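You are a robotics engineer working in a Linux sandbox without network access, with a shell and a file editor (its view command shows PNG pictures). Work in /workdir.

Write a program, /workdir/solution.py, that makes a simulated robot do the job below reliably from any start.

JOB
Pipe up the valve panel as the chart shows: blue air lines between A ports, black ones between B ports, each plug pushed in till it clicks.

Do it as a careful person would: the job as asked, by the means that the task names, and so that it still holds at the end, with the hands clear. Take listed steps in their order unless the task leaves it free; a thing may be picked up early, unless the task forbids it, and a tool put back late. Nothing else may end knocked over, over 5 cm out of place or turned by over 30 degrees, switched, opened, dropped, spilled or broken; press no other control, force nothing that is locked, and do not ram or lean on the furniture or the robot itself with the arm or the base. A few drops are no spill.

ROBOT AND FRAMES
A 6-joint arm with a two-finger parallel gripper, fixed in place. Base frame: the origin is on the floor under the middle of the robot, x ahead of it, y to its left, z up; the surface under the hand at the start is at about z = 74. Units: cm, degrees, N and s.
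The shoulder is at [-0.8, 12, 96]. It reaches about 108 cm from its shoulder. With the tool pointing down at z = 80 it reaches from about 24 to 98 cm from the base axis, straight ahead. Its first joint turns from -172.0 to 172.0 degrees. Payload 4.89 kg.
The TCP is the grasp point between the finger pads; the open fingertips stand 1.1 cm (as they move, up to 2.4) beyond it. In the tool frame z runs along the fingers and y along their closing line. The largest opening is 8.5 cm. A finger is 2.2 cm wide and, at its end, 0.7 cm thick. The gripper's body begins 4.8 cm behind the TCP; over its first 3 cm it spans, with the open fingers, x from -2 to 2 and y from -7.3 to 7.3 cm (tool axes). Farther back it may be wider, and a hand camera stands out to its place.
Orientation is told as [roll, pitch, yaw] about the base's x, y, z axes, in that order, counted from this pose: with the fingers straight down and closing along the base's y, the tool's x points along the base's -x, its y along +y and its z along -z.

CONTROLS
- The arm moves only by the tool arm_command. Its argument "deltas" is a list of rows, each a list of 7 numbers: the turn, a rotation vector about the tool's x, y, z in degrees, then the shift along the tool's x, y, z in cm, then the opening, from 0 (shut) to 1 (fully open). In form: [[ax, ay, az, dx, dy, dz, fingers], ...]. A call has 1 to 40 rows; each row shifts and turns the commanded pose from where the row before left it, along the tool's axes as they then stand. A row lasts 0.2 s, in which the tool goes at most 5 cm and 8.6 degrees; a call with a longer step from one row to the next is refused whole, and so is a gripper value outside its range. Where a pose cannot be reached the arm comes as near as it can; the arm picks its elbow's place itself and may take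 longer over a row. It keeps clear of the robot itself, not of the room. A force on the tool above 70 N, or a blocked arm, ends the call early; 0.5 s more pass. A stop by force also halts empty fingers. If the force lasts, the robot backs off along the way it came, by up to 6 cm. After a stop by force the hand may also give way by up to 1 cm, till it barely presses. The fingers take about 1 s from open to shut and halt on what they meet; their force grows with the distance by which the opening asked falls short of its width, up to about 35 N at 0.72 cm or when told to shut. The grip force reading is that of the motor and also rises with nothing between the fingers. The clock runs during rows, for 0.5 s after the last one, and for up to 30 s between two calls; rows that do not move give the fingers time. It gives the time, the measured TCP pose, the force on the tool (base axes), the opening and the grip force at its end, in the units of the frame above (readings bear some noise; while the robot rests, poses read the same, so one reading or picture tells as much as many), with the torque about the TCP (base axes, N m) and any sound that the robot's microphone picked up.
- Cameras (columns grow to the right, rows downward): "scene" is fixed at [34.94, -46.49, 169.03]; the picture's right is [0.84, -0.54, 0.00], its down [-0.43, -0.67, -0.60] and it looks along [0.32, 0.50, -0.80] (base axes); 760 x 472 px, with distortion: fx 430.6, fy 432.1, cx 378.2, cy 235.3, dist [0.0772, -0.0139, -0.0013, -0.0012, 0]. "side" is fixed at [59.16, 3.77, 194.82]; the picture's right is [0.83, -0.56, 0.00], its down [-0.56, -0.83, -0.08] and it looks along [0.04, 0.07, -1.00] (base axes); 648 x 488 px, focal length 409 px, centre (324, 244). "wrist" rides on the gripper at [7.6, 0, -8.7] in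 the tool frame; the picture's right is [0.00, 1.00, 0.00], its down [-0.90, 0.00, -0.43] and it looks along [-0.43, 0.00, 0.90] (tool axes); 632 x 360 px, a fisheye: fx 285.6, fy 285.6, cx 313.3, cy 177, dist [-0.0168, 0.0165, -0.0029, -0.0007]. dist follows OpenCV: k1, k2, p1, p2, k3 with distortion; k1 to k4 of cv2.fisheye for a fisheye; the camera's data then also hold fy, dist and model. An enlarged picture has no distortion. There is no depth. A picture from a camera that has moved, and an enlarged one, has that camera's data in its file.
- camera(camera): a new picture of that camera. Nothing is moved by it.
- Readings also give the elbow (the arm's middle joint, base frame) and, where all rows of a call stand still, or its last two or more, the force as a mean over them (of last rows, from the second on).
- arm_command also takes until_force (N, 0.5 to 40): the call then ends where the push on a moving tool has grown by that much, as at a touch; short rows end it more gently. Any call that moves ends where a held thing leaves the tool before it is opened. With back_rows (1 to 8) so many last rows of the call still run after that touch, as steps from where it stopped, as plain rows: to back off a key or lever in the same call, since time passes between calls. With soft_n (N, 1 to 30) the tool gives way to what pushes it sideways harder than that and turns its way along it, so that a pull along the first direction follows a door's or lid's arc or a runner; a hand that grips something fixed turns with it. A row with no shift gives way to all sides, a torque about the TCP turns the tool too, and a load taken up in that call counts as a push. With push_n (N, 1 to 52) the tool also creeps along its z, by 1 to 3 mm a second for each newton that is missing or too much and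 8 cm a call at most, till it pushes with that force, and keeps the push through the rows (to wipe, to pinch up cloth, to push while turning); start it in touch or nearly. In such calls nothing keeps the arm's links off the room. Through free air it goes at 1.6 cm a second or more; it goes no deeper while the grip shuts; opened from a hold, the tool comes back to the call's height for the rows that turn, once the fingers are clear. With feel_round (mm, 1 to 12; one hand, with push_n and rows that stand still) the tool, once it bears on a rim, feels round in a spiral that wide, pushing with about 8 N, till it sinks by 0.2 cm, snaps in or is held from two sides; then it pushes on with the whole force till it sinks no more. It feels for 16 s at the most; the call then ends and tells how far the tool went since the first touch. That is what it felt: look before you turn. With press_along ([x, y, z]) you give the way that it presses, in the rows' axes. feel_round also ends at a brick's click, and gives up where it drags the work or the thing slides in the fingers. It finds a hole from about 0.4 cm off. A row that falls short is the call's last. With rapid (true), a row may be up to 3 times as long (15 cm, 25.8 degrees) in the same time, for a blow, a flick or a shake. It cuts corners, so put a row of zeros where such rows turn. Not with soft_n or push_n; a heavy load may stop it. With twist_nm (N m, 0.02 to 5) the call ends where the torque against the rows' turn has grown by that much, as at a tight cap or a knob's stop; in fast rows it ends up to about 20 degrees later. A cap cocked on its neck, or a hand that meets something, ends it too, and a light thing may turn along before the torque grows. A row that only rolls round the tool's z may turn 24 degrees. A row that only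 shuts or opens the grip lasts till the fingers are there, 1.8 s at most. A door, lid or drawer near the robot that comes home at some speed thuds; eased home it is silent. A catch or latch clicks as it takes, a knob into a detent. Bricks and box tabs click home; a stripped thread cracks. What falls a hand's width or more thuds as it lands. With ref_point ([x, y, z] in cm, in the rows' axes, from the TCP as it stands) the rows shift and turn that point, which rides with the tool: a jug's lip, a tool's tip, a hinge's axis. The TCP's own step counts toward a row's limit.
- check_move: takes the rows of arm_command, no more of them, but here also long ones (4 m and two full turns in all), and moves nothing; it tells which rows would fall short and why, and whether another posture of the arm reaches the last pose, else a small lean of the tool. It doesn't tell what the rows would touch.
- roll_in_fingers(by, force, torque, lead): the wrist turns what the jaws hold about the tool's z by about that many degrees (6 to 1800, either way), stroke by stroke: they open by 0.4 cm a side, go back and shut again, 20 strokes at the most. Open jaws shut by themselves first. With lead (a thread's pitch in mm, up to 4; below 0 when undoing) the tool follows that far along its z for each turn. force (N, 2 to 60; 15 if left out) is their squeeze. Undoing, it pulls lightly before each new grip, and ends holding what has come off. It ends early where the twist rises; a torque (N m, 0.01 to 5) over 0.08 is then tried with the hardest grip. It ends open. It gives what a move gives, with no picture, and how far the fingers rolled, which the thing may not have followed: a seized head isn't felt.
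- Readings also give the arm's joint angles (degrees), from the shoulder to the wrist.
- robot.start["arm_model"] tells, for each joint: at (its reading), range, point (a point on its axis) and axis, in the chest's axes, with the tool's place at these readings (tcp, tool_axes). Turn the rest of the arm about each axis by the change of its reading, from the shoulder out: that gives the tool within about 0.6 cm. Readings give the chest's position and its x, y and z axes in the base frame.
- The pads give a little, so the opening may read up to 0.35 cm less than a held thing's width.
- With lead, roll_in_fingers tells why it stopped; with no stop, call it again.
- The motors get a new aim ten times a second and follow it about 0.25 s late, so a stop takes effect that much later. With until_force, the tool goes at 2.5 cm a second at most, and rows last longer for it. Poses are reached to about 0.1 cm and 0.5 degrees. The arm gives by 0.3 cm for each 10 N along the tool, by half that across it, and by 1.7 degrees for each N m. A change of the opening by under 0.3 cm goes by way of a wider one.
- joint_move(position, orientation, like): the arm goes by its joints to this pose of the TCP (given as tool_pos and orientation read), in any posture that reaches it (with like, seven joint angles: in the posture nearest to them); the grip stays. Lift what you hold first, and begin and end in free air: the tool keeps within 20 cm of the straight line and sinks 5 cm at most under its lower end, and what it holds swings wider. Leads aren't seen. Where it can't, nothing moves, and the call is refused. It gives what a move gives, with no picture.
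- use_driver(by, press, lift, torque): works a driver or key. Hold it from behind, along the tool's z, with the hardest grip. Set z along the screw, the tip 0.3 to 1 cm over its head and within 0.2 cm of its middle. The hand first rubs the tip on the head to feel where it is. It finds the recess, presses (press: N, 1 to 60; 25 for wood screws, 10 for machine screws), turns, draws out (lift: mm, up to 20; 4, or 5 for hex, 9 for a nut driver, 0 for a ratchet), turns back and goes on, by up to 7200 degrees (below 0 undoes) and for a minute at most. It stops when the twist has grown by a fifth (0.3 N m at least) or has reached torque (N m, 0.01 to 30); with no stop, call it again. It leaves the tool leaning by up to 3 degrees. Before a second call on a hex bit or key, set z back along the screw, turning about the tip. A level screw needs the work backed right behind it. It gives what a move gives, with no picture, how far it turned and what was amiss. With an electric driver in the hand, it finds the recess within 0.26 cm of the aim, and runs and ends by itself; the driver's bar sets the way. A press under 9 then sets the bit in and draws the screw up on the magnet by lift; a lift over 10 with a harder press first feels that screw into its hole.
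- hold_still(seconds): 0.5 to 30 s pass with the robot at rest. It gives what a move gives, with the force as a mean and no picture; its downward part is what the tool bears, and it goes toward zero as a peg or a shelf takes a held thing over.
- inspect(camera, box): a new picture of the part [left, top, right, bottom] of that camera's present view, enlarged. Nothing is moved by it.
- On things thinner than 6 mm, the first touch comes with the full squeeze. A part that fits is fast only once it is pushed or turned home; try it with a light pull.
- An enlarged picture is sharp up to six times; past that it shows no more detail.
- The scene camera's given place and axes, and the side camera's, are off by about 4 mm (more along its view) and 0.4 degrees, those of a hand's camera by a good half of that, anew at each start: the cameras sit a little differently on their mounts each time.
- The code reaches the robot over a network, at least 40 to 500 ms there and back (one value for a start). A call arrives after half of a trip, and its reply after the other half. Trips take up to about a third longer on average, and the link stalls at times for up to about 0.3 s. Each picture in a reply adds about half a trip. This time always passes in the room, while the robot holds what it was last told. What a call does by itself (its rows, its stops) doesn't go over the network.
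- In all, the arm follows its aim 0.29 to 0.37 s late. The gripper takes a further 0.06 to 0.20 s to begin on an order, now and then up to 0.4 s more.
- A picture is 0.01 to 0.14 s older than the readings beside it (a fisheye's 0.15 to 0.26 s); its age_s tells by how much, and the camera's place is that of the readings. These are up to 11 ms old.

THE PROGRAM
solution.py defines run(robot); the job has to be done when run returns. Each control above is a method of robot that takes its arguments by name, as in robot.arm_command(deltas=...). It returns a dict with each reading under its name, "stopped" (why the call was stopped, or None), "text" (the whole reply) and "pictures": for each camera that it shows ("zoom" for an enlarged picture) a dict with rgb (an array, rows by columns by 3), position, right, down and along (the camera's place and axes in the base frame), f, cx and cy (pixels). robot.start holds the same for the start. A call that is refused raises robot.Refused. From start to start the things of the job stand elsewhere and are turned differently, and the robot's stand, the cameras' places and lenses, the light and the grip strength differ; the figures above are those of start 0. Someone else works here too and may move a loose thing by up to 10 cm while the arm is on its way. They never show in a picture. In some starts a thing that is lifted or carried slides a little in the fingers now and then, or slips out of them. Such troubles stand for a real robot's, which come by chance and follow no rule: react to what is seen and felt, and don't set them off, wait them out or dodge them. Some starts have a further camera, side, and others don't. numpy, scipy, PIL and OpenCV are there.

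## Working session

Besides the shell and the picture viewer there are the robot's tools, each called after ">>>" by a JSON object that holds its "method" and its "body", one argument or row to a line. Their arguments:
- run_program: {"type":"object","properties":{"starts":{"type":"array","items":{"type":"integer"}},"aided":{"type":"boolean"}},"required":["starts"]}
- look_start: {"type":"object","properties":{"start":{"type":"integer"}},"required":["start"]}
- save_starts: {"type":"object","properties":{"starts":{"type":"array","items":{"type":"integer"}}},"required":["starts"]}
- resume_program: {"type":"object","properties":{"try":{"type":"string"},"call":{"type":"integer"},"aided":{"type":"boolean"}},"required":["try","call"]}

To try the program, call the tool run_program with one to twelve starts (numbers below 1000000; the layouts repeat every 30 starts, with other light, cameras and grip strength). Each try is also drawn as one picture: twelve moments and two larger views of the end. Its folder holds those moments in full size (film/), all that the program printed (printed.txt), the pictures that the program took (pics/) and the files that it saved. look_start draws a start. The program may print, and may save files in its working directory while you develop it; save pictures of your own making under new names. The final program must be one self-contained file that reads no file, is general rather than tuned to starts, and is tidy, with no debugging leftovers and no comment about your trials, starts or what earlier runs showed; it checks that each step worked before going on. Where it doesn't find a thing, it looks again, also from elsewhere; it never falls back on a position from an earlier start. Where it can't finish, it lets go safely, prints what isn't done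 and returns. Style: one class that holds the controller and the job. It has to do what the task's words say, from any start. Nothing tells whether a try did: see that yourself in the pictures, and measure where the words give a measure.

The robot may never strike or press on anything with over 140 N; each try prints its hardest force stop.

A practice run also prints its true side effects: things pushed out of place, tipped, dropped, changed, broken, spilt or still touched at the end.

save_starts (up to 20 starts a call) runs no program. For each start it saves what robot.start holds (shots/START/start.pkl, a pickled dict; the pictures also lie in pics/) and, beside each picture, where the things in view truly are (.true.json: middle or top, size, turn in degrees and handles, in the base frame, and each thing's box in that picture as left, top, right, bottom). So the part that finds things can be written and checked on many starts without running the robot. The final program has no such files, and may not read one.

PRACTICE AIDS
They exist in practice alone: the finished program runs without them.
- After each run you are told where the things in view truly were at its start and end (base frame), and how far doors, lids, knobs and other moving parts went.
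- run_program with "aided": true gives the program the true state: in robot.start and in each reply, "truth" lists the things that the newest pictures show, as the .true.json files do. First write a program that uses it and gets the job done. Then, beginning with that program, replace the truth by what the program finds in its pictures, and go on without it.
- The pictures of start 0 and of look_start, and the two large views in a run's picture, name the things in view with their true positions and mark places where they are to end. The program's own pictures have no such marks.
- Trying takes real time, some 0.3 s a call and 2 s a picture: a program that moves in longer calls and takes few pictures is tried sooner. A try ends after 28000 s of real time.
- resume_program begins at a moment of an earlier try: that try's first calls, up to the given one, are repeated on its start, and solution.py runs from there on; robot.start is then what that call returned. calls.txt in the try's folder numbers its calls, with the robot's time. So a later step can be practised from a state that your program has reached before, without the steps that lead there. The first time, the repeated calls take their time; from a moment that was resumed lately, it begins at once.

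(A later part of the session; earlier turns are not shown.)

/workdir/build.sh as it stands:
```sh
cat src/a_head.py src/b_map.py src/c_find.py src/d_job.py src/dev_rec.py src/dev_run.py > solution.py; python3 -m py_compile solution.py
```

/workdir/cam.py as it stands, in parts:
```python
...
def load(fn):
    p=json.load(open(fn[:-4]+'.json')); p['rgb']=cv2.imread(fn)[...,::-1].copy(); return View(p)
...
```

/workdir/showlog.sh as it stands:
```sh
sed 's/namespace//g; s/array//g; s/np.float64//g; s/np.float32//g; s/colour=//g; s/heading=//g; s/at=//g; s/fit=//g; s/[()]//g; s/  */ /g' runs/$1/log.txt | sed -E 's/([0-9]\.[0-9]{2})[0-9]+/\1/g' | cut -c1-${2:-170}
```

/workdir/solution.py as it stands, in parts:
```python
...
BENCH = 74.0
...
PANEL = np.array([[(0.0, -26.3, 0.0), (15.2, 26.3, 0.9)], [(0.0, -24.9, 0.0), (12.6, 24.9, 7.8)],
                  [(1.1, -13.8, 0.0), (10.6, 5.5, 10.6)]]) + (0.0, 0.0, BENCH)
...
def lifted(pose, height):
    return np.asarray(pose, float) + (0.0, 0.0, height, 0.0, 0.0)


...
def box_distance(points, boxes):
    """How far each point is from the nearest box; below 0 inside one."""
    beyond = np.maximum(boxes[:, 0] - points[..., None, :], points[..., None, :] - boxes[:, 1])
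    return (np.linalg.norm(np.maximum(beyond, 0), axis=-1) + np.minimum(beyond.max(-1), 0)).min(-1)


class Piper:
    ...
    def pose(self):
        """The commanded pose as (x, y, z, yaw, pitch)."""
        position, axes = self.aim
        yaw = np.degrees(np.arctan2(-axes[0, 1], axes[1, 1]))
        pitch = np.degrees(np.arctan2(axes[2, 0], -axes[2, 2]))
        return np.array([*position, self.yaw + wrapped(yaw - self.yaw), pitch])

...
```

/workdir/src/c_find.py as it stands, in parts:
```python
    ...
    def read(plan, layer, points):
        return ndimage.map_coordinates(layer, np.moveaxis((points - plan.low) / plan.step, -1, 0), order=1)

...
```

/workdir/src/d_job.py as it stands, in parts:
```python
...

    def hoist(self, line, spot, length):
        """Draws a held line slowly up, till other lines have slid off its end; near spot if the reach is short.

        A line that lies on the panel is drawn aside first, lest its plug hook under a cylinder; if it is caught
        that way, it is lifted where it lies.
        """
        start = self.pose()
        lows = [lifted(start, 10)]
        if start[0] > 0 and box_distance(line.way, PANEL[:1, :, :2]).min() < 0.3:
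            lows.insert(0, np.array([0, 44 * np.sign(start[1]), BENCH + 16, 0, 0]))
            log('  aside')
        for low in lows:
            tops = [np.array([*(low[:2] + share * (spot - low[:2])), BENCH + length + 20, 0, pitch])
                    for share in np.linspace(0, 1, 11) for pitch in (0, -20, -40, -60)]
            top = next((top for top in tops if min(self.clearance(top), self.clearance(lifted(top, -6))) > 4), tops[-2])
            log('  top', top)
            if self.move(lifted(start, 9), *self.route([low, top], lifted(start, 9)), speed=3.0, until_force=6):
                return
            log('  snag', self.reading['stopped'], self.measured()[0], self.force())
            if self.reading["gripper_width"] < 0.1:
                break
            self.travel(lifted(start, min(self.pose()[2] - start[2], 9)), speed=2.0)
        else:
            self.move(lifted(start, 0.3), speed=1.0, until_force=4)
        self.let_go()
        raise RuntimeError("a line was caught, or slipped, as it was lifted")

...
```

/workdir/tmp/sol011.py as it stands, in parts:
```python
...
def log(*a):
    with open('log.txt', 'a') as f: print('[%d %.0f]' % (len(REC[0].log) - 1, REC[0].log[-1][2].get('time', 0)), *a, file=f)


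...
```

```bash
cd /workdir; python3 - <<'E'
import glob,re
rows=[]
for f in sorted(glob.glob('runs/0[12][0-9]_*/log.txt')):
    if f[5:8]<'014': continue
    st=int(re.search(r'start(\d+)',f).group(1))
    L=open(f).read().splitlines()
    for i,l in enumerate(L):
        m=re.search(r'\] +(shut|pinch).*?\[\s*(-?[\d.]+)\s+(-?[\d.]+)',l[3:])
        if m and i+1<len(L):
            nxt=' '.join(L[i+1:i+4])
            if ' top ' not in nxt: continue
            x,y=float(m.group(2)),float(m.group(3))
            if x>0 and abs(y)<33 or 'aside' in nxt:
                rows.append((st%30,f[5:8],m.group(1),round(x),round(y),'aside' if 'aside' in nxt else 'up','SNAG' if 'snag' in ' '.join(L[i+1:i+5]) else ''))
from collections import defaultdict
by=defaultdict(list)
for r in rows: by[r[0]].append(' '.join(map(str,r[1:])).replace('shut ',''))
for k in sorted(by): print(k,' | '.join(by[k]))
E
```

```text
0 015 18 -32 up  | 018 18 -32 up  | 022 18 -32 aside 
1 017 18 -24 up  | 022 18 -24 aside SNAG | 023 18 -24 aside  | 024 18 -24 aside SNAG | 024 19 -25 aside  | 024 18 -24 aside SNAG | 024 18 -24 aside  | 024 18 -24 aside SNAG | 024 18 -25 aside 
2 015 21 30 up  | 020 21 30 up  | 020 15 -31 up  | 021 21 30 up  | 021 15 -31 up 
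3 015 4 32 up  | 015 20 27 up  | 015 10 -32 up  | 020 4 31 up  | 020 20 27 up  | 020 10 -32 up  | 022 4 32 up  | 022 20 27 up  | 022 10 -32 aside  | 022 4 31 up  | 022 20 27 up  | 022 10 -32 up 
4 017 0 -32 up  | 022 0 -31 up 
5 015 pinch 18 29 up SNAG | 015 pinch 15 32 up  | 018 pinch 18 29 aside  | 022 pinch 18 29 aside 
6 015 20 33 up  | 015 20 -27 up  | 018 20 33 up  | 018 pinch 7 -33 aside  | 020 20 33 up  | 020 pinch 7 -33 up  | 021 20 33 up  | 021 pinch 7 -33 up 
7 014 20 -30 up  | 020 20 -30 up  | 022 20 -30 up 
8 015 15 33 up  | 015 13 -32 up  | 020 15 33 up  | 020 13 -32 aside  | 021 16 32 up  | 021 13 -32 aside 
9 015 pinch 20 30 up  | 018 pinch 20 30 aside  | 022 pinch 19 30 aside 
10 015 pinch 20 32 up  | 015 16 -30 up  | 018 pinch 20 32 aside  | 018 16 -30 aside  | 020 pinch 20 32 up  | 020 16 -30 aside  | 021 pinch 20 32 aside  | 021 16 -30 aside 
11 014 16 33 up 
12 016 13 33 up  | 016 18 -28 up  | 017 13 33 up  | 017 19 -28 up  | 018 13 33 up  | 018 19 -28 aside 
13 016 pinch 7 -32 up  | 020 pinch 7 -32 up  | 021 pinch 6 -32 up 
14 016 10 -32 up  | 020 10 -32 up  | 021 10 -32 up 
15 016 pinch 15 31 up  | 016 0 -31 up  | 017 pinch 16 31 up  | 018 pinch 16 31 aside  | 018 0 -31 up  | 021 pinch 16 31 aside  | 021 0 -31 up 
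17 016 20 28 up  | 018 20 28 up  | 022 20 28 aside 
18 016 17 29 up  | 022 17 29 up 
19 016 8 32 up  | 016 19 -31 up  | 018 8 32 up  | 018 18 -31 aside  | 022 8 32 up  | 022 18 -31 aside 
20 016 21 -32 up 
21 014 7 33 up  | 014 7 -33 up 
23 016 10 33 up  | 016 7 -32 up 
24 016 18 32 up  | 016 pinch 5 -32 up  | 017 18 32 up  | 017 pinch 6 -32 up 
25 017 pinch 17 33 up  | 017 18 -29 up SNAG | 017 17 -32 up SNAG | 018 pinch 17 33 aside  | 018 18 -29 aside  | 020 pinch 17 33 up  | 020 18 -29 aside  | 021 pinch 17 32 aside  | 021 18 -29 aside  | 023 18 -29 aside 
26 014 10 33 up  | 014 18 -30 up  | 018 10 33 up  | 018 18 -30 aside  | 020 10 33 up  | 020 18 -30 aside  | 021 10 33 up  | 021 18 -30 aside 
29 017 17 -30 up  | 020 17 -30 up  | 021 17 -30 up 
```

```bash
cd /workdir; python3 - <<'E'
import json,glob,re
import numpy as np
org={}
for f in sorted(glob.glob('runs/0[12][0-9]_*/log.txt')):
    if f[5:8]<'014': continue
    st=int(re.search(r'start(\d+)',f).group(1))
    m=re.search(r'calib \d+ \S+ \[(.*?)\] (\S+)',open(f).read())
    if m: org[st%30]=(np.array(m.group(1).split(),float),float(m.group(2)))
for k in range(30):
    o,t=org[k]; c,s=np.cos(np.radians(t)),np.sin(np.radians(t)); R=np.array([[c,s,0],[-s,c,0],[0,0,1]])
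    T=json.load(open(f'shots/{k}/pics/000_scene.true.json'))['things']
    for i,x in enumerate(T):
        if x['name'].endswith('air line'):
            P=np.array([R@(np.array(p)-o) for p in x['corners']]); cen=R@(np.array(x['centre'])-o)
            plugs=[R@(np.array(q['centre'])-o) for q in T[i+1:i+3] if 'plug' in q['name']]
            if x['centre'][2]>74.35 or x['top_z']>74.75:
                print(k,x['name'][:5],'mid',cen.round(1),'top',x['top_z'],'plugs',[p.round(0).astype(int).tolist()[:2] for p in plugs],'min|y|',np.abs(P[:,1]).min().round(1))
E
```

```text
1 black mid [ 13.6 -18.5  77.9] top 83.5 plugs [[25, -20], [19, -24]] min|y| 13.3
4 blue  mid [ 2.5 42.7 74.5] top 74.9 plugs [[14, 51], [11, 45]] min|y| 36.5
5 blue  mid [10.9 28.4 74.7] top 75.7 plugs [[25, 29], [19, 25]] min|y| 24.2
6 black mid [ -4.6 -42.   74.4] top 75.1 plugs [] min|y| 38.0
7 blue  mid [10.1 35.4 74.4] top 74.7 plugs [[25, 31], [17, 31]] min|y| 32.2
8 blue  mid [ 1.4 30.8 74.4] top 74.8 plugs [[16, 33], [10, 29]] min|y| 28.8
9 blue  mid [-9.7 47.5 74.3] top 74.8 plugs [[5, 49], [-1, 46]] min|y| 45.2
10 black mid [  8.4 -27.9  74.8] top 75.5 plugs [[23, -28], [16, -31]] min|y| 26.6
11 blue  mid [ 2.6 35.4 74.4] top 74.8 plugs [[18, 39], [10, 35]] min|y| 32.8
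11 blue  mid [ -5.4 -39.8  74.3] top 74.8 plugs [[9, -36], [3, -41]] min|y| 36.4
12 black mid [  4.4 -27.5  74.8] top 75.4 plugs [[19, -28], [12, -30]] min|y| 26.2
14 black mid [  6.5 -38.1  74.4] top 74.7 plugs [] min|y| 32.8
15 black mid [-0.4 41.2 74.6] top 75.2 plugs [[14, 38], [7, 37]] min|y| 37.9
16 black mid [-6.4 37.4 74.7] top 75.4 plugs [[9, 37], [2, 36]] min|y| 36.9
16 black mid [ -8.7 -29.2  74.4] top 74.7 plugs [[6, -29], [-1, -32]] min|y| 27.6
19 black mid [ 2.1 40.4 74.4] top 74.8 plugs [[17, 42], [10, 40]] min|y| 37.5
19 blue  mid [ 2.8 37.4 74.4] top 75.0 plugs [[17, 31], [9, 31]] min|y| 32.3
19 black mid [ 10.4 -29.5  74.5] top 75.2 plugs [[24, -25], [19, -31]] min|y| 25.8
21 blue  mid [  8.1 -39.5  74.6] top 74.8 plugs [[21, -32], [17, -37]] min|y| 33.2
22 blue  mid [-1.5 45.1 74.3] top 74.8 plugs [[10, 53], [7, 49]] min|y| 38.5
22 black mid [-3.9 45.5 74.5] top 74.8 plugs [[11, 40], [2, 40]] min|y| 40.9
22 blue  mid [-9.3 37.7 74.4] top 74.8 plugs [[2, 29], [-3, 32]] min|y| 30.6
22 black mid [  5.9 -31.9  74.5] top 74.7 plugs [[20, -28], [14, -30]] min|y| 27.9
23 black mid [11.6 32.1 74.4] top 74.7 plugs [[26, 30], [19, 27]] min|y| 30.4
23 blue  mid [  0.8 -36.3  74.4] top 74.7 plugs [[16, -35], [9, -39]] min|y| 34.7
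25 black mid [ 9.8 31.2 74.7] top 75.5 plugs [[23, 34], [19, 28]] min|y| 27.1
25 black mid [ 10.4 -27.1  74.7] top 75.9 plugs [[25, -26], [19, -29]] min|y| 25.6
26 blue  mid [-2.1 48.9 74.4] top 74.8 plugs [[13, 47], [5, 44]] min|y| 47.0
26 black mid [ 14.4 -22.8  76.4] top 80.3 plugs [[26, -29], [19, -30]] min|y| 16.5
27 blue  mid [-8.5 43.3 74.4] top 74.8 plugs [[4, 52], [0, 45]] min|y| 37.5
29 black mid [ -2.8 -41.3  74.4] top 74.7 plugs [] min|y| 37.0
```

```bash
cd /workdir; python3 - <<'E'
def sub(fn,a,b):
    s=open(fn).read(); assert s.count(a)==1,(fn,a,s.count(a)); open(fn,'w').write(s.replace(a,b))
D='src/d_job.py'
s=open(D).read()
i=s.index('    def hoist('); j=s.index('            tops = [np.array')
s=s[:i]+'''    def ways_out(self, line, start):
        """The poses by which to try to draw a line out from a grasp, the safest first.

        On the panel's base plate a line may hook under a cylinder when it is lifted where it lies, so it is drawn
        aside; but that would drag it under the cylinder if it runs across the panel to a plug behind it.
        """
        side = np.sign(start[1])
        up, aside = lifted(start, 10), np.array([0, 44 * side, BENCH + 16, 0, 0])
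        if start[0] < 0 or box_distance(line.way, PANEL[:1, :, :2]).min() > 0.3:
            return [up]
        across = any(plug.colour == line.colour and plug.at[0] > 0 and 0 < side * plug.at[1] < 23.5
                     for plug in self.plan.plugs)
        log('  aside', across)
        return [up, aside] if across else [aside, up]

    def hoist(self, line, spot, length):
        """Draws a held line slowly up, till other lines have slid off its end; near spot if the reach is short."""
        start = self.pose()
        for low in self.ways_out(line, start):
'''+s[j:]
open(D,'w').write(s)
E
sh build.sh; sed -n '/def ways_out/,/def lay_out/p' solution.py; cp -r src old/src_025
```

```text
    def ways_out(self, line, start):
        """The poses by which to try to draw a line out from a grasp, the safest first.

        On the panel's base plate a line may hook under a cylinder when it is lifted where it lies, so it is drawn
        aside; but that would drag it under the cylinder if it runs across the panel to a plug behind it.
        """
        side = np.sign(start[1])
        up, aside = lifted(start, 10), np.array([0, 44 * side, BENCH + 16, 0, 0])
        if start[0] < 0 or box_distance(line.way, PANEL[:1, :, :2]).min() > 0.3:
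            return [up]
        across = any(plug.colour == line.colour and plug.at[0] > 0 and 0 < side * plug.at[1] < 23.5
                     for plug in self.plan.plugs)
        log('  aside', across)
        return [up, aside] if across else [aside, up]

    def hoist(self, line, spot, length):
        """Draws a held line slowly up, till other lines have slid off its end; near spot if the reach is short."""
        start = self.pose()
        for low in self.ways_out(line, start):
            tops = [np.array([*(low[:2] + share * (spot - low[:2])), BENCH + length + 20, 0, pitch])
                    for share in np.linspace(0, 1, 11) for pitch in (0, -20, -40, -60)]
            top = next((top for top in tops if min(self.clearance(top), self.clearance(lifted(top, -6))) > 4), tops[-2])
            log('  top', top)
            if self.move(lifted(start, 9), *self.route([low, top], lifted(start, 9)), speed=3.0, until_force=6):
                return
            log('  snag', self.reading['stopped'], self.measured()[0], self.force())
            if self.reading["gripper_width"] < 0.1:
                break
            self.travel(lifted(start, min(self.pose()[2] - start[2], 9)), speed=2.0)
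        else:
            self.move(lifted(start, 0.3), speed=1.0, until_force=4)
        self.let_go()
        raise RuntimeError("a line was caught, or slipped, as it was lifted")

    def lay_out(self, line, spot, side, length, part):
```

>>> {"method": "run_program", "body": {
  "starts": [61,205,125,176,139,160,132,129,156,136,142,121]
}}

```text
start 61: the program ran to its end; ended at 894 s after 361 calls; force stops 0; side effects: none; picture: runs/025_start61/film.png
truly, at the start (base frame, cm): blue air line middle [64.8, 47.2, 74.2]; blue air plug middle [79.5, 50.1, 74.6], turned -83.0 degrees; blue air plug middle [73.4, 45.9, 74.6], turned -83.0 degrees; black air line middle [51.0, 43.4, 74.2]; black air plug middle [65.8, 41.3, 74.6], turned -102.0 degrees; black air plug middle [58.6, 39.5, 74.6], turned -104.0 degrees; blue air line middle [61.3, 29.6, 74.2]; blue air plug middle [75.2, 35.3, 74.6], turned -73.0 degrees; blue air plug middle [70.0, 30.1, 74.6], turned -73.0 degrees; black air line middle [76.0, -18.5, 77.9]; black air plug middle [87.8, -20.4, 74.6], turned -88.0 degrees; black air plug middle [81.4, -24.2, 74.6], turned -88.0 degrees; blue air line middle [61.2, -35.8, 74.2]; blue air plug middle [76.2, -37.0, 74.6], turned -100.0 degrees; blue air plug middle [69.2, -39.3, 74.6], turned -100.0 degrees; black air line middle [66.0, -41.2, 74.2]
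truly, at the end (base frame, cm): blue air line middle [51.6, 1.3, 75.5]; blue air plug middle [61.5, 14.5, 77.6], turned -90.0 degrees; blue air plug middle [61.5, -10.0, 77.6], turned -90.0 degrees; black air line middle [51.7, -2.4, 75.4]; black air plug middle [61.5, 10.7, 77.6], turned -90.0 degrees; black air plug middle [61.5, -13.8, 77.6], turned -90.0 degrees; blue air line middle [50.8, 15.6, 75.6]; blue air plug middle [61.5, 5.4, 77.6], turned -90.0 degrees; blue air plug middle [61.5, 22.9, 77.6], turned 90.0 degrees; black air line middle [50.7, 11.4, 76.8]; black air plug middle [61.5, 19.1, 77.6], turned -90.0 degrees; black air plug middle [61.5, 1.6, 77.6], turned -90.0 degrees; blue air line middle [50.6, -10.2, 76.4]; blue air plug middle [61.5, -19.1, 77.6], turned 90.0 degrees; blue air plug middle [61.5, -2.3, 77.6], turned -90.0 degrees; black air line middle [51.3, -13.3, 76.7]
All six air lines are plugged in as the chart shows.

start 205: the program ran to its end; ended at 1820 s after 711 calls; force stops 0; side effects: none; picture: runs/025_start205/film.png
truly, at the start (base frame, cm): blue air line middle [55.5, 62.0, 74.2]; blue air plug middle [70.4, 60.7, 74.6], turned -100.0 degrees; blue air plug middle [63.4, 58.4, 74.6], turned -100.0 degrees; black air line middle [72.3, 41.2, 74.7]; black air plug middle [85.5, 44.2, 74.6], turned -63.0 degrees; black air plug middle [81.2, 38.1, 74.6], turned -63.0 degrees; blue air line middle [60.9, 48.7, 74.2]; blue air plug middle [75.1, 43.9, 74.6], turned -114.0 degrees; blue air plug middle [67.7, 43.4, 74.6], turned -114.0 degrees; black air line middle [72.9, -17.1, 74.7]; black air plug middle [87.7, -15.7, 74.6], turned -92.0 degrees; black air plug middle [81.1, -18.9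, 74.6], turned -93.0 degrees; blue air line middle [62.9, -25.9, 74.2]; blue air plug middle [77.9, -25.5, 74.6], turned -94.0 degrees; blue air plug middle [71.1, -28.5, 74.6], turned -94.0 degrees; black air line middle [51.4, -31.7, 74.2]
truly, at the end (base frame, cm): blue air line middle [51.4, 12.2, 75.7]; blue air plug middle [61.5, 24.5, 77.6], turned -90.0 degrees; blue air plug middle [61.5, 0.0, 77.6], turned -90.0 degrees; black air line middle [51.6, 8.2, 75.3]; black air plug middle [61.5, 20.7, 77.6], turned -90.0 degrees; black air plug middle [61.5, -3.8, 77.6], turned -90.0 degrees; blue air line middle [50.7, 22.5, 75.7]; blue air plug middle [61.5, 32.9, 77.6], turned -90.0 degrees; blue air plug middle [61.5, 15.4, 77.6], turned -90.0 degrees; black air line middle [50.8, -3.7, 76.6]; black air plug middle [61.5, -12.9, 77.6], turned 90.0 degrees; black air plug middle [61.5, 3.9, 77.6], turned -90.0 degrees; blue air line middle [50.7, 0.1, 76.4]; blue air plug middle [61.5, -9.1, 77.6], turned 90.0 degrees; blue air plug middle [61.5, 7.7, 77.6], turned -90.0 degrees; black air line middle [51.1, 18.9, 76.7]
Setback: the free end of a line can't be reached.
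Setback: the free end of a line can't be reached.
Setback: the free end of a line can't be reached.
Setback: the free end of a line can't be reached.
Setback: the free end of a line can't be reached.
Setback: the free end of a line can't be reached.
Setback: the free end of a line can't be reached.
Setback: the free end of a line can't be reached.
Setback: the free end of a line can't be reached.
All six air lines are plugged in as the chart shows.

start 125: the program ran to its end; ended at 968 s after 374 calls; force stops 0; side effects: none; picture: runs/025_start125/film.png
truly, at the start (base frame, cm): blue air line middle [49.7, 42.2, 74.2]; blue air plug middle [61.4, 51.6, 74.6], turned -56.0 degrees; blue air plug middle [57.9, 45.1, 74.6], turned -57.0 degrees; black air line middle [56.1, 34.9, 74.2]; black air plug middle [68.1, 43.7, 74.6], turned -59.0 degrees; black air plug middle [64.3, 37.4, 74.6], turned -59.0 degrees; blue air line middle [68.4, 28.4, 74.7]; blue air plug middle [82.4, 29.4, 74.6], turned -78.0 degrees; blue air plug middle [76.7, 24.7, 74.6], turned -78.0 degrees; black air line middle [46.2, -32.3, 74.2]; black air plug middle [60.9, -29.6, 74.6], turned -85.0 degrees; black air plug middle [54.7, -33.7, 74.6], turned -85.0 degrees; blue air line middle [64.7, -37.0, 74.2]; blue air plug middle [78.3, -30.8, 74.6], turned -71.0 degrees; blue air plug middle [73.3, -36.2, 74.6], turned -71.0 degrees; black air line middle [53.7, -55.1, 74.2]
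truly, at the end (base frame, cm): blue air line middle [46.6, 1.6, 75.4]; blue air plug middle [56.5, 14.5, 77.6], turned -90.0 degrees; blue air plug middle [56.5, -10.0, 77.6], turned -90.0 degrees; black air line middle [46.7, -2.5, 75.5]; black air plug middle [56.5, 10.7, 77.6], turned -90.0 degrees; black air plug middle [56.5, -13.8, 77.6], turned -90.0 degrees; blue air line middle [46.8, 15.8, 76.8]; blue air plug middle [56.5, 22.9, 77.6], turned 90.0 degrees; blue air plug middle [56.5, 5.4, 77.6], turned 90.0 degrees; black air line middle [46.1, -13.3, 76.6]; black air plug middle [56.5, -22.9, 77.6], turned 90.0 degrees; black air plug middle [56.5, -6.1, 77.6], turned -90.0 degrees; blue air line middle [45.6, -10.7, 76.3]; blue air plug middle [56.5, -19.1, 77.6], turned 90.0 degrees; blue air plug middle [56.5, -2.3, 77.6], turned -90.0 degrees; black air line middle [45.7, 8.7, 75.6]
All six air lines are plugged in as the chart shows.

start 176: the program ran to its end; ended at 1096 s after 403 calls; force stops 0; side effects: none; picture: runs/025_start176/film.png
truly, at the start (base frame, cm): blue air line middle [55.4, 63.9, 74.4]; blue air plug middle [70.3, 61.6, 74.7], turned -101.0 degrees; blue air plug middle [62.7, 59.1, 74.7], turned -105.0 degrees; black air line middle [65.7, 59.3, 74.2]; black air plug middle [79.4, 53.5, 74.6], turned -118.0 degrees; black air plug middle [72.1, 53.5, 74.6], turned -118.0 degrees; blue air line middle [53.0, 45.7, 74.2]; blue air plug middle [67.9, 47.6, 74.6], turned -88.0 degrees; blue air plug middle [61.5, 43.9, 74.6], turned -88.0 degrees; black air line middle [71.9, -7.8, 76.4]; black air plug middle [83.8, -14.4, 74.7], turned -116.0 degrees; black air plug middle [76.3, -14.9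, 74.6], turned -113.0 degrees; blue air line middle [51.0, -16.9, 74.2]; blue air plug middle [64.8, -22.8, 74.6], turned -119.0 degrees; blue air plug middle [57.4, -22.8, 74.6], turned -119.0 degrees; black air line middle [58.9, -32.2, 74.2]
truly, at the end (base frame, cm): blue air line middle [45.9, 30.5, 75.8]; blue air plug middle [56.5, 20.4, 77.6], turned -90.0 degrees; blue air plug middle [56.5, 37.9, 77.6], turned 90.0 degrees; black air line middle [47.0, 13.7, 76.1]; black air plug middle [56.5, 1.2, 77.6], turned 90.0 degrees; black air plug middle [56.5, 25.7, 77.6], turned -90.0 degrees; blue air line middle [47.1, 18.4, 75.5]; blue air plug middle [56.5, 5.0, 77.6], turned -90.0 degrees; blue air plug middle [56.5, 29.5, 77.6], turned 90.0 degrees; black air line middle [45.5, 26.5, 76.5]; black air plug middle [56.5, 34.1, 77.6], turned -90.0 degrees; black air plug middle [56.5, 16.6, 77.6], turned -90.0 degrees; blue air line middle [45.7, 5.1, 76.3]; blue air plug middle [56.5, -4.1, 77.6], turned 90.0 degrees; blue air plug middle [56.5, 12.7, 77.6], turned -90.0 degrees; black air line middle [46.0, 1.4, 76.6]
All six air lines are plugged in as the chart shows.

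start 139: the program ran to its end; ended at 918 s after 363 calls; force stops 0; side effects: none; picture: runs/025_start139/film.png
truly, at the start (base frame, cm): blue air line middle [48.9, 43.3, 74.2]; blue air plug middle [63.4, 47.2, 74.6], turned -80.0 degrees; blue air plug middle [57.6, 42.6, 74.6], turned -80.0 degrees; black air line middle [59.6, 35.5, 74.4]; black air plug middle [74.4, 36.9, 74.6], turned -97.0 degrees; black air plug middle [67.9, 34.7, 74.7], turned -80.0 degrees; blue air line middle [60.3, 32.5, 74.4]; blue air plug middle [74.0, 26.3, 74.6], turned -120.0 degrees; blue air plug middle [66.5, 26.5, 74.6], turned -121.0 degrees; black air line middle [67.8, -34.4, 74.5]; black air plug middle [81.4, -29.9, 74.6], turned -68.0 degrees; black air plug middle [76.7, -35.6, 74.6], turned -68.0 degrees; blue air line middle [52.5, -38.0, 74.2]; blue air plug middle [67.2, -40.4, 74.6], turned -105.0 degrees; blue air plug middle [60.1, -42.1, 74.6], turned -105.0 degrees; black air line middle [62.8, -50.6, 74.2]
truly, at the end (base frame, cm): blue air line middle [46.7, -3.6, 75.3]; blue air plug middle [56.5, 9.5, 77.6], turned -90.0 degrees; blue air plug middle [56.5, -15.0, 77.6], turned -90.0 degrees; black air line middle [46.8, -5.7, 75.8]; black air plug middle [56.5, -18.8, 77.6], turned -90.0 degrees; black air plug middle [56.5, 5.7, 77.6], turned 90.0 degrees; blue air line middle [45.7, 7.6, 75.6]; blue air plug middle [56.5, 17.9, 77.6], turned -90.0 degrees; blue air plug middle [56.5, 0.4, 77.6], turned -90.0 degrees; black air line middle [45.4, 4.7, 75.9]; black air plug middle [56.5, 14.1, 77.6], turned -90.0 degrees; black air plug middle [56.5, -3.4, 77.6], turned -90.0 degrees; blue air line middle [45.8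, -14.9, 76.4]; blue air plug middle [56.5, -24.1, 77.6], turned 90.0 degrees; blue air plug middle [56.5, -7.3, 77.6], turned -90.0 degrees; black air line middle [46.0, -18.6, 76.6]
All six air lines are plugged in as the chart shows.

start 160: the program ran to its end; ended at 940 s after 385 calls; force stops 0; side effects: none; picture: runs/025_start160/film.png
truly, at the start (base frame, cm): blue air line middle [12.4, 59.5, 74.3]; blue air plug middle [20.9, 71.8, 74.6], turned -39.0 degrees; blue air plug middle [19.4, 64.5, 74.6], turned -39.0 degrees; black air line middle [16.1, 54.9, 74.3]; black air plug middle [30.4, 60.6, 74.6], turned -68.0 degrees; black air plug middle [24.2, 54.6, 74.6], turned -74.0 degrees; blue air line middle [39.4, 60.0, 74.2]; blue air plug middle [45.4, 73.1, 74.6], turned -18.0 degrees; blue air plug middle [46.7, 65.8, 74.6], turned -19.0 degrees; black air line middle [76.9, 16.3, 74.7]; black air plug middle [87.8, 26.4, 74.6], turned -56.0 degrees; black air plug middle [84.3, 19.9, 74.6], turned -56.0 degrees; blue air line middle [72.8, 1.7, 74.2]; blue air plug middle [83.1, 12.6, 74.6], turned -49.0 degrees; blue air plug middle [80.6, 5.7, 74.6], turned -49.0 degrees; black air line middle [78.6, 0.2, 74.2]
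truly, at the end (base frame, cm): blue air line middle [42.4, 23.4, 75.4]; blue air plug middle [40.3, 39.6, 77.6], turned -45.0 degrees; blue air plug middle [57.6, 22.3, 77.6], turned -45.0 degrees; black air line middle [44.1, 21.8, 76.1]; black air plug middle [60.3, 19.6, 77.6], turned 135.0 degrees; black air plug middle [43.0, 36.9, 77.6], turned 135.0 degrees; blue air line middle [34.8, 30.6, 76.7]; blue air plug middle [34.4, 45.5, 77.6], turned 135.0 degrees; blue air plug middle [46.7, 33.2, 77.6], turned 135.0 degrees; black air line middle [37.0, 27.7, 75.9]; black air plug middle [37.1, 42.8, 77.6], turned -45.0 degrees; black air plug middle [49.4, 30.5, 77.6], turned -45.0 degrees; blue air line middle [50.1, 14.4, 76.3]; blue air plug middle [64.1, 15.8, 77.6], turned 135.0 degrees; blue air plug middle [52.2, 27.7, 77.6], turned -45.0 degrees; black air line middle [52.8, 12.7, 76.7]
All six air lines are plugged in as the chart shows.

start 132: the program ran to its end; ended at 1023 s after 384 calls; force stops 0; side effects: none; picture: runs/025_start132/film.png
truly, at the start (base frame, cm): blue air line middle [74.1, 53.8, 74.2]; blue air plug middle [89.0, 51.4, 74.6], turned -103.0 degrees; blue air plug middle [81.6, 49.6, 74.6], turned -110.0 degrees; black air line middle [64.3, 51.8, 74.3]; black air plug middle [76.2, 44.6, 74.6], turned -132.0 degrees; black air plug middle [71.4, 45.2, 74.6], turned -126.0 degrees; blue air line middle [61.3, 40.9, 74.2]; blue air plug middle [75.9, 37.7, 74.6], turned -108.0 degrees; blue air plug middle [68.7, 36.3, 74.6], turned -108.0 degrees; black air line middle [66.8, -22.6, 74.7]; black air plug middle [81.7, -23.0, 74.6], turned -100.0 degrees; black air plug middle [74.7,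 -25.3, 74.6], turned -101.0 degrees; blue air line middle [58.9, -26.5, 74.2]; blue air plug middle [73.6, -29.4, 74.6], turned -107.0 degrees; blue air plug middle [66.4, -30.9, 74.6], turned -107.0 degrees; black air line middle [75.4, -38.8, 74.2]
truly, at the end (base frame, cm): blue air line middle [50.6, 17.8, 75.7]; blue air plug middle [61.5, 27.9, 77.6], turned -90.0 degrees; blue air plug middle [61.5, 10.4, 77.6], turned -90.0 degrees; black air line middle [51.7, 2.6, 75.3]; black air plug middle [61.5, 15.7, 77.6], turned -90.0 degrees; black air plug middle [61.5, -8.8, 77.6], turned -90.0 degrees; blue air line middle [52.1, 8.3, 75.5]; blue air plug middle [61.5, -5.0, 77.6], turned -90.0 degrees; blue air plug middle [61.5, 19.5, 77.6], turned 90.0 degrees; black air line middle [50.7, -10.9, 75.6]; black air plug middle [61.5, -1.1, 77.6], turned -90.0 degrees; black air plug middle [61.5, -17.9, 77.6], turned -90.0 degrees; blue air line middle [50.6, -5.0, 76.6]; blue air plug middle [61.5, -14.1, 77.6], turned 90.0 degrees; blue air plug middle [61.5, 2.7, 77.6], turned -90.0 degrees; black air line middle [50.7, 13.7, 75.9]
All six air lines are plugged in as the chart shows.

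start 129: the program ran to its end; ended at 1022 s after 403 calls; force stops 0; side effects: none; picture: runs/025_start129/film.png
truly, at the start (base frame, cm): blue air line middle [52.8, 57.5, 74.3]; blue air plug middle [67.7, 59.3, 74.7], turned -89.0 degrees; blue air plug middle [61.3, 55.6, 74.6], turned -88.0 degrees; black air line middle [70.7, 57.1, 74.2]; black air plug middle [84.7, 51.6, 74.6], turned -117.0 degrees; black air plug middle [77.3, 51.5, 74.6], turned -117.0 degrees; blue air line middle [74.5, 39.4, 74.2]; blue air plug middle [89.4, 39.5, 74.6], turned -92.0 degrees; blue air plug middle [82.8, 36.2, 74.6], turned -92.0 degrees; black air line middle [66.7, -18.6, 74.2]; black air plug middle [81.7, -19.0, 74.6], turned -103.0 degrees; black air plug middle [74.6, -20.9, 74.6], turned -103.0 degrees; blue air line middle [52.3, -25.3, 74.2]; blue air plug middle [67.0, -27.9, 74.6], turned -105.0 degrees; blue air plug middle [59.8, -29.6, 74.6], turned -105.0 degrees; black air line middle [59.9, -30.4, 74.3]
truly, at the end (base frame, cm): blue air line middle [51.6, 11.6, 75.5]; blue air plug middle [61.5, 24.5, 77.6], turned -90.0 degrees; blue air plug middle [61.5, 0.0, 77.6], turned -90.0 degrees; black air line middle [51.6, 7.6, 75.6]; black air plug middle [61.5, 20.7, 77.6], turned -90.0 degrees; black air plug middle [61.5, -3.8, 77.6], turned -90.0 degrees; blue air line middle [56.0, 27.8, 76.4]; blue air plug middle [61.5, 32.9, 77.6], turned 89.0 degrees; blue air plug middle [61.5, 15.4, 77.6], turned 90.0 degrees; black air line middle [51.0, 22.2, 76.1]; black air plug middle [61.5, 11.6, 77.6], turned 89.0 degrees; black air plug middle [61.5, 29.1, 77.6], turned 90.0 degrees; blue air line middle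 [50.7, 0.2, 76.4]; blue air plug middle [61.5, -9.1, 77.6], turned 90.0 degrees; blue air plug middle [61.5, 7.7, 77.6], turned -90.0 degrees; black air line middle [50.7, -6.3, 75.4]
All six air lines are plugged in as the chart shows.

start 156: the program ran to its end; ended at 1153 s after 456 calls; force stops 0; side effects: none; picture: runs/025_start156/film.png
truly, at the start (base frame, cm): blue air line middle [7.0, 74.4, 74.2]; blue air plug middle [19.7, 82.3, 74.6], turned -63.0 degrees; blue air plug middle [15.5, 76.3, 74.6], turned -63.0 degrees; black air line middle [12.4, 65.3, 74.2]; black air plug middle [23.3, 75.5, 74.6], turned -52.0 degrees; black air plug middle [20.3, 68.8, 74.6], turned -53.0 degrees; blue air line middle [27.0, 62.9, 74.2]; blue air plug middle [35.7, 75.1, 74.6], turned -41.0 degrees; blue air plug middle [34.1, 67.9, 74.6], turned -41.0 degrees; black air line middle [72.9, 26.6, 74.2]; black air plug middle [78.9, 40.3, 74.6], turned -39.0 degrees; black air plug middle [77.5, 33.1, 74.6], turned -39.0 degrees; blue air line middle [78.6, 12.7, 74.2]; blue air plug middle [79.9, 27.6, 74.6], turned -10.0 degrees; blue air plug middle [82.1, 20.5, 74.6], turned -7.0 degrees; black air line middle [70.8, 4.2, 74.4]
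truly, at the end (base frame, cm): blue air line middle [35.8, 30.4, 75.3]; blue air plug middle [33.2, 46.6, 77.6], turned -45.0 degrees; blue air plug middle [50.5, 29.3, 77.6], turned -45.0 degrees; black air line middle [38.4, 27.8, 75.3]; black air plug middle [35.9, 44.0, 77.6], turned -45.0 degrees; black air plug middle [53.2, 26.6, 77.6], turned -45.0 degrees; blue air line middle [24.6, 40.4, 75.7]; blue air plug middle [39.7, 40.2, 77.6], turned -45.0 degrees; blue air plug middle [27.3, 52.6, 77.5], turned 135.0 degrees; black air line middle [27.1, 37.9, 76.2]; black air plug middle [42.4, 37.5, 77.6], turned 135.0 degrees; black air plug middle [30.0, 49.9, 77.5], turned 135.0 degrees; blue air line middle [42.7, 21.9, 76.5]; blue air plug middle [57.0, 22.9, 77.6], turned 135.0 degrees; blue air plug middle [45.1, 34.7, 77.6], turned -45.0 degrees; black air line middle [48.9, 17.5, 76.2]
Setback: something lay in the fingers' way to a hose.
All six air lines are plugged in as the chart shows.

start 136: the program ran to its end; ended at 1373 s after 492 calls; force stops 0; side effects: none; picture: runs/025_start136/film.png
truly, at the start (base frame, cm): blue air line middle [14.4, 77.2, 74.2]; blue air plug middle [18.8, 91.6, 74.6], turned -23.0 degrees; blue air plug middle [19.4, 84.1, 74.6], turned -22.0 degrees; black air line middle [13.3, 66.1, 74.7]; black air plug middle [24.1, 76.4, 74.6], turned 140.0 degrees; black air plug middle [19.7, 70.9, 74.6], turned 118.0 degrees; blue air line middle [21.5, 66.9, 74.2]; blue air plug middle [29.5, 79.5, 74.6], turned -38.0 degrees; blue air plug middle [28.3, 72.2, 74.6], turned -38.0 degrees; black air line middle [58.7, 17.4, 74.4]; black air plug middle [69.4, 27.8, 74.6], turned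 -57.0 degrees; black air plug middle [66.4, 21.3, 74.6], turned -47.0 degrees; blue air line middle [60.7, 16.2, 74.3]; blue air plug middle [74.4, 21.6, 74.6], turned -76.0 degrees; blue air plug middle [69.7, 16.4, 74.6], turned -73.0 degrees; black air line middle [73.2, 13.5, 74.2]
truly, at the end (base frame, cm): blue air line middle [35.6, 37.4, 75.5]; blue air plug middle [33.2, 53.7, 77.6], turned -45.0 degrees; blue air plug middle [50.6, 36.4, 77.6], turned -45.0 degrees; black air line middle [37.1, 36.3, 76.4]; black air plug middle [53.2, 33.7, 77.6], turned 135.0 degrees; black air plug middle [35.9, 51.0, 77.6], turned 135.0 degrees; blue air line middle [27.4, 44.9, 76.4]; blue air plug middle [27.3, 59.7, 77.6], turned 138.0 degrees; blue air plug middle [39.7, 47.3, 77.6], turned 134.0 degrees; black air line middle [27.4, 44.5, 78.2]; black air plug middle [42.4, 44.6, 77.6], turned -45.0 degrees; black air plug middle [30.0, 57.0, 77.6], turned 135.0 degrees; blue air line middle [43.5, 28.0, 76.1]; blue air plug middle [57.0, 30.0, 77.6], turned 135.0 degrees; blue air plug middle [45.1, 41.9, 77.6], turned -45.0 degrees; black air line middle [45.8, 26.5, 76.7]
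All six air lines are plugged in as the chart shows.

start 142: the program ran to its end; ended at 1046 s after 384 calls; force stops 0; side effects: none; picture: runs/025_start142/film.png
truly, at the start (base frame, cm): blue air line middle [55.9, 45.0, 74.3]; blue air plug middle [67.5, 53.4, 74.6], turned -62.0 degrees; blue air plug middle [63.9, 49.3, 74.6], turned -52.0 degrees; black air line middle [53.5, 45.4, 74.5]; black air plug middle [68.1, 40.3, 74.6], turned -104.0 degrees; black air plug middle [59.0, 39.8, 74.7], turned -116.0 degrees; blue air line middle [48.1, 37.6, 74.4]; blue air plug middle [59.7, 28.8, 74.6], turned -138.0 degrees; blue air plug middle [54.8, 32.4, 74.6], turned -114.0 degrees; black air line middle [63.5, -32.0, 74.5]; black air plug middle [77.5, -27.6, 74.6], turned -81.0 degrees; black air plug middle [71.5, -29.6, 74.6], turned -68.0 degrees; blue air line middle [62.8, -34.5, 74.2]; blue air plug middle [77.7, -36.2, 74.6], turned -100.0 degrees; blue air plug middle [70.5, -38.3, 74.6], turned -102.0 degrees; black air line middle [47.6, -52.3, 74.2]
truly, at the end (base frame, cm): blue air line middle [46.6, 2.7, 75.8]; blue air plug middle [56.5, -10.0, 77.6], turned -90.0 degrees; blue air plug middle [56.5, 14.5, 77.6], turned 90.0 degrees; black air line middle [47.5, -0.2, 75.5]; black air plug middle [56.5, -13.8, 77.6], turned -90.0 degrees; black air plug middle [56.5, 10.7, 77.6], turned 90.0 degrees; blue air line middle [45.9, 14.1, 76.7]; blue air plug middle [56.5, 22.9, 77.6], turned -90.0 degrees; blue air plug middle [56.5, 5.4, 77.6], turned 90.0 degrees; black air line middle [45.5, 11.0, 76.6]; black air plug middle [56.5, 1.6, 77.6], turned 89.0 degrees; black air plug middle [56.5, 19.1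, 77.6], turned 90.0 degrees; blue air line middle [45.6, -10.6, 76.3]; blue air plug middle [56.5, -19.1, 77.6], turned 90.0 degrees; blue air plug middle [56.5, -2.3, 77.6], turned -90.0 degrees; black air line middle [46.0, -13.3, 76.6]
All six air lines are plugged in as the chart shows.

start 121: the program ran to its end; ended at 961 s after 363 calls; force stops 0; side effects: none; picture: runs/025_start121/film.png
truly, at the start (base frame, cm): blue air line middle [64.8, 47.2, 74.2]; blue air plug middle [79.5, 50.1, 74.6], turned -83.0 degrees; blue air plug middle [73.4, 45.9, 74.6], turned -83.0 degrees; black air line middle [51.0, 43.4, 74.2]; black air plug middle [65.8, 41.3, 74.6], turned -102.0 degrees; black air plug middle [58.6, 39.5, 74.6], turned -104.0 degrees; blue air line middle [61.3, 29.6, 74.2]; blue air plug middle [75.2, 35.3, 74.6], turned -73.0 degrees; blue air plug middle [70.0, 30.1, 74.6], turned -73.0 degrees; black air line middle [76.0, -18.5, 77.9]; black air plug middle [87.8, -20.4, 74.6], turned -88.0 degrees; black air plug middle [81.4, -24.2, 74.6], turned -88.0 degrees; blue air line middle [61.2, -35.8, 74.2]; blue air plug middle [76.2, -37.0, 74.6], turned -100.0 degrees; blue air plug middle [69.2, -39.3, 74.6], turned -100.0 degrees; black air line middle [66.0, -41.2, 74.2]
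truly, at the end (base frame, cm): blue air line middle [51.5, 1.3, 75.6]; blue air plug middle [61.5, 14.5, 77.5], turned -92.0 degrees; blue air plug middle [61.5, -10.0, 77.6], turned -90.0 degrees; black air line middle [51.7, -2.5, 75.3]; black air plug middle [61.5, 10.7, 77.6], turned -90.0 degrees; black air plug middle [61.5, -13.8, 77.6], turned -90.0 degrees; blue air line middle [50.9, 16.2, 75.8]; blue air plug middle [61.5, 5.4, 77.6], turned -90.0 degrees; blue air plug middle [61.5, 22.9, 77.5], turned 90.0 degrees; black air line middle [50.4, 10.9, 76.9]; black air plug middle [61.5, 19.1, 77.6], turned -90.0 degrees; black air plug middle [61.5, 1.6, 77.6], turned -90.0 degrees; blue air line middle [50.6, -10.4, 76.3]; blue air plug middle [61.5, -19.1, 77.6], turned 90.0 degrees; blue air plug middle [61.5, -2.3, 77.6], turned -90.0 degrees; black air line middle [51.3, -13.3, 76.6]
All six air lines are plugged in as the chart shows.
```

```bash
cd /workdir; sh showlog.sh 025_start205 170 | grep -v -E 'clutter|options|port |pin |hold|pre |push|pull|press|shut' | awk '/TROUBLE/ && !s {s=NR} {a[NR]=$0} END {for(i=s-14;i<=s+8;i++) print a[i]; print "..."; for(i=NR-22;i<=NR;i++) print a[i]}'; echo; sh showlog.sh 025_start136 150 | grep -E 'line|mate|costs|draw|put down|feel|TROUBLE|pinch|tilt'
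```

```text
[246 0] trace 1 [ 16.29 -28.75 177. ] 40.0
[246 0] trace 1 [ 22.94 -25.64 179. ] 40.0
[248 0] line 1, 5 1 [0.09, 1, 5, [-16. , 27.6], -2.74, -1, 1, [-22. , -6.9]]
[250 0] pick 1, [-17.94, -29.82], -89.0, 0.96, hose=[], shape=0, 2, dtype=float64 [-17.95 -29.12 76.54 -89. -0. ]
[256 723] top [-17.95 -29.12 137.9 0. 0. ]
[259 762] laid [-22. -6.9] [-16.7 -6.9 115.9 0. 0. ] 1.41
[273 0] trace 1 [ -2.05 19.63 180. ] 40.0
[293 0] trace 1 [ -3.14 18.09 180. ] 40.0
[293 0] trace 0 [ 6.24 -38.36 176. ] 5.36
[293 0] trace 1 [ 16.24 -28.8 177. ] 21.76
[293 0] splice 0 2 [ 8.53 -38.52] 62.32
[293 0] splice 1 2 [ 18.54 -28.92] 51.47
[293 0] mate 1 []
[293 0] costs inf inf
[293 0] TROUBLE the free end of a line can't be reached
[302 0] trace 1 [ -2.1 19.6 180. ] 40.0
[322 0] trace 1 [ -3.14 18.09 180. ] 40.0
[322 0] trace 0 [ 6.26 -38.29 175. ] 4.81
[322 0] trace 1 [ 16.28 -28.73 177. ] 19.96
[322 0] splice 0 2 [ 8.55 -38.49] 62.36
[322 0] splice 1 2 [ 18.58 -28.85] 52.21
[322 0] mate 1 []
[322 0] costs inf inf
...
[572 0] costs 0.49 0.72
[574 0] pick 1, [-25.2 , 5.81], -90.0, 0.96, hose=[], shape=0, 2, dtype=float64 [-25.2 6.51 76.54 -90. -0. ]
[606 0] trace 0 [ 6.31 -38.35 176. ] 6.28
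[606 0] trace 1 [ 16.29 -28.77 177. ] 23.52
[608 0] line 6, 10 6 [-0.69, 1, 10, [-24. , 0.9], -6.81, -1, 6, [-18. , -28.3]]
[610 0] pick 0, [ 8.59, -38.49], -4.0, 1.0, hose=[], shape=0, 2, dtype=float64 [ 7.89 -38.44 76.54 -4. -0. ]
[617 1550] top [ 7.85 -38.27 137.9 0. -20. ]
[620 1588] laid [-18. -28.3] [-12.7 -28.3 115.9 0. 0. ] 1.4
[636 0] trace 0 [ -2.07 -1.78 180. ] 4.87
[636 0] mate 6 [[-18.93, -26.17], -88.0, 0.98]
[636 0] costs 0.06 0.93
[638 0] pick 0, [-18.9 , -26.35], -88.0, 1.0, hose=[], shape=0, 2, dtype=float64 [-18.93 -25.65 76.54 -88. -0. ]
[658 0] trace 1 [ 16.3 -28.8 177. ] 40.0
[658 0] trace 1 [ 23.02 -25.69 179. ] 40.0
[660 0] line 7, 11 7 [-1.38, 1, 11, [-24. , 1.1], -6.81, -1, 7, [-18. , -32.1]]
[662 0] pick 1, [ 18.6 , -28.89], -3.0, 0.95, hose=[], shape=0, 2, dtype=float64 [ 17.9 -28.85 76.54 -3. -0. ]
[669 1694] aside False
[669 1694] top [ 0. -44. 137.9 0. -20. ]
[672 1741] laid [-18. -32.1] [-12.7 -32.1 115.9 0. 0. ] 1.25
[687 0] trace 1 [ -2.06 -5.58 180. ] 5.01
[687 0] mate 7 [[-17.81, -32.04], -86.0, 0.94]
[687 0] costs 0.25 0.78
[689 0] pick 1, [-17.77, -32.16], -85.0, 0.95, hose=[], shape=0, 2, dtype=float64 [-17.83 -31.47 76.54 -85. -0. ]

[35 0] line 2, 8 8 [-6.81, 1, 8, [-18., 16.], -4.81, -1, 2, [-18. , -11.5]]
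[62 0] mate 8 [[-18.51, 14.63], 80.0, 0.98]
[62 0] costs 0.06 1.16
[90 0] line 0, 4 4 [-6.24, 1, 4, [-18. , 27.4], -1.86, -1, 0, [-24. , -1.1]]
[105 0] put down [-8. 2. 76.54 0. 0. ]
[117 0] line 0, 4 4 [-6.24, 1, 4, [-18. , 27.4], -1.86, -1, 0, [-24. , -1.1]]
[146 0] mate 4 [[-20.53, 23.6 ], 96.0, 0.91]
[146 0] costs 0.44 0.75
[177 0] line 3, 9 3 [-4.28, 1, 9, [-20. , 14.2], -4.81, -1, 3, [-18. , -15.3]]
[184 0] tilt [ 7.93 37. 76.65 5. 3.2 ]
[193 0] put down [-10. 0. 76.54 0. 0. ]
[205 0] line 3, 9 9 [-4.26, 1, 9, [-20. , 14.2], -2.87, -1, 3, [-14. , -17.3]]
[232 0] mate 9 [[-20.98, 11.36], 87.0, 0.93]
[232 0] costs 0.31 0.68
[265 0] line 7, 11 7 [-1.90, 1, 11, [-24. , 1.1], -3.71, -1, 7, [-16. , -36.1]]
[293 0] mate 7 [[-17.62, -33.38], -88.0, 0.94]
[293 0] costs 13.91 0.83
[293 0] draw in cost=0.83, grasp=[-18.32, -25.44, 76.54, -83.01, 0. ], along=33.0, -83.00 -22.0 -27.81 13.89 -79.99
[300 821] pinch [-18.32 -25.44 76.54 -83.01 0. ] [-18.26 -25.37 76.52] 0.3 [-0.08 -0.13 0.02] 39.8
[307 0] mate 7 [[-21.87, -28.77], -99.0, 0.92]
[307 0] costs 0.39 0.80
[335 0] line 6, 10 6 [-1.40, 1, 10, [-24. , 0.9], -3.44, -1, 6, [-22. , -22.3]]
[360 0] mate 6 [[-18.94, -23.65], -67.0, 0.98]
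[360 0] costs 0.08 0.69
[386 0] line 1, 5 5 [-4.81, 1, 5, [-18. , 27.6], -3.05, -1, 1, [-24. , -0.9]]
[399 0] put down [-8. 2. 76.54 0. 0. ]
[411 0] line 1, 5 1 [0.09, 1, 5, [-16. , 27.6], -0.43, -1, 1, [-22. , -0.9]]
[425 0] put down [ -8. -28. 76.54 0. 0. ]
[437 0] line 1, 5 5 [-4.81, 1, 5, [-18. , 27.6], -1.42, -1, 1, [-20. , -0.9]]
[464 0] mate 5 [[-13.52, 25.25], 73.0, 0.92]
[464 0] costs 0.38 0.40
[471 0] tilt [-13.88 24.36 76.62 74. -10.24]
[483 1358] feel True [-1.6 19.07 79.36] [-8.61 -0.02 0.43]
```

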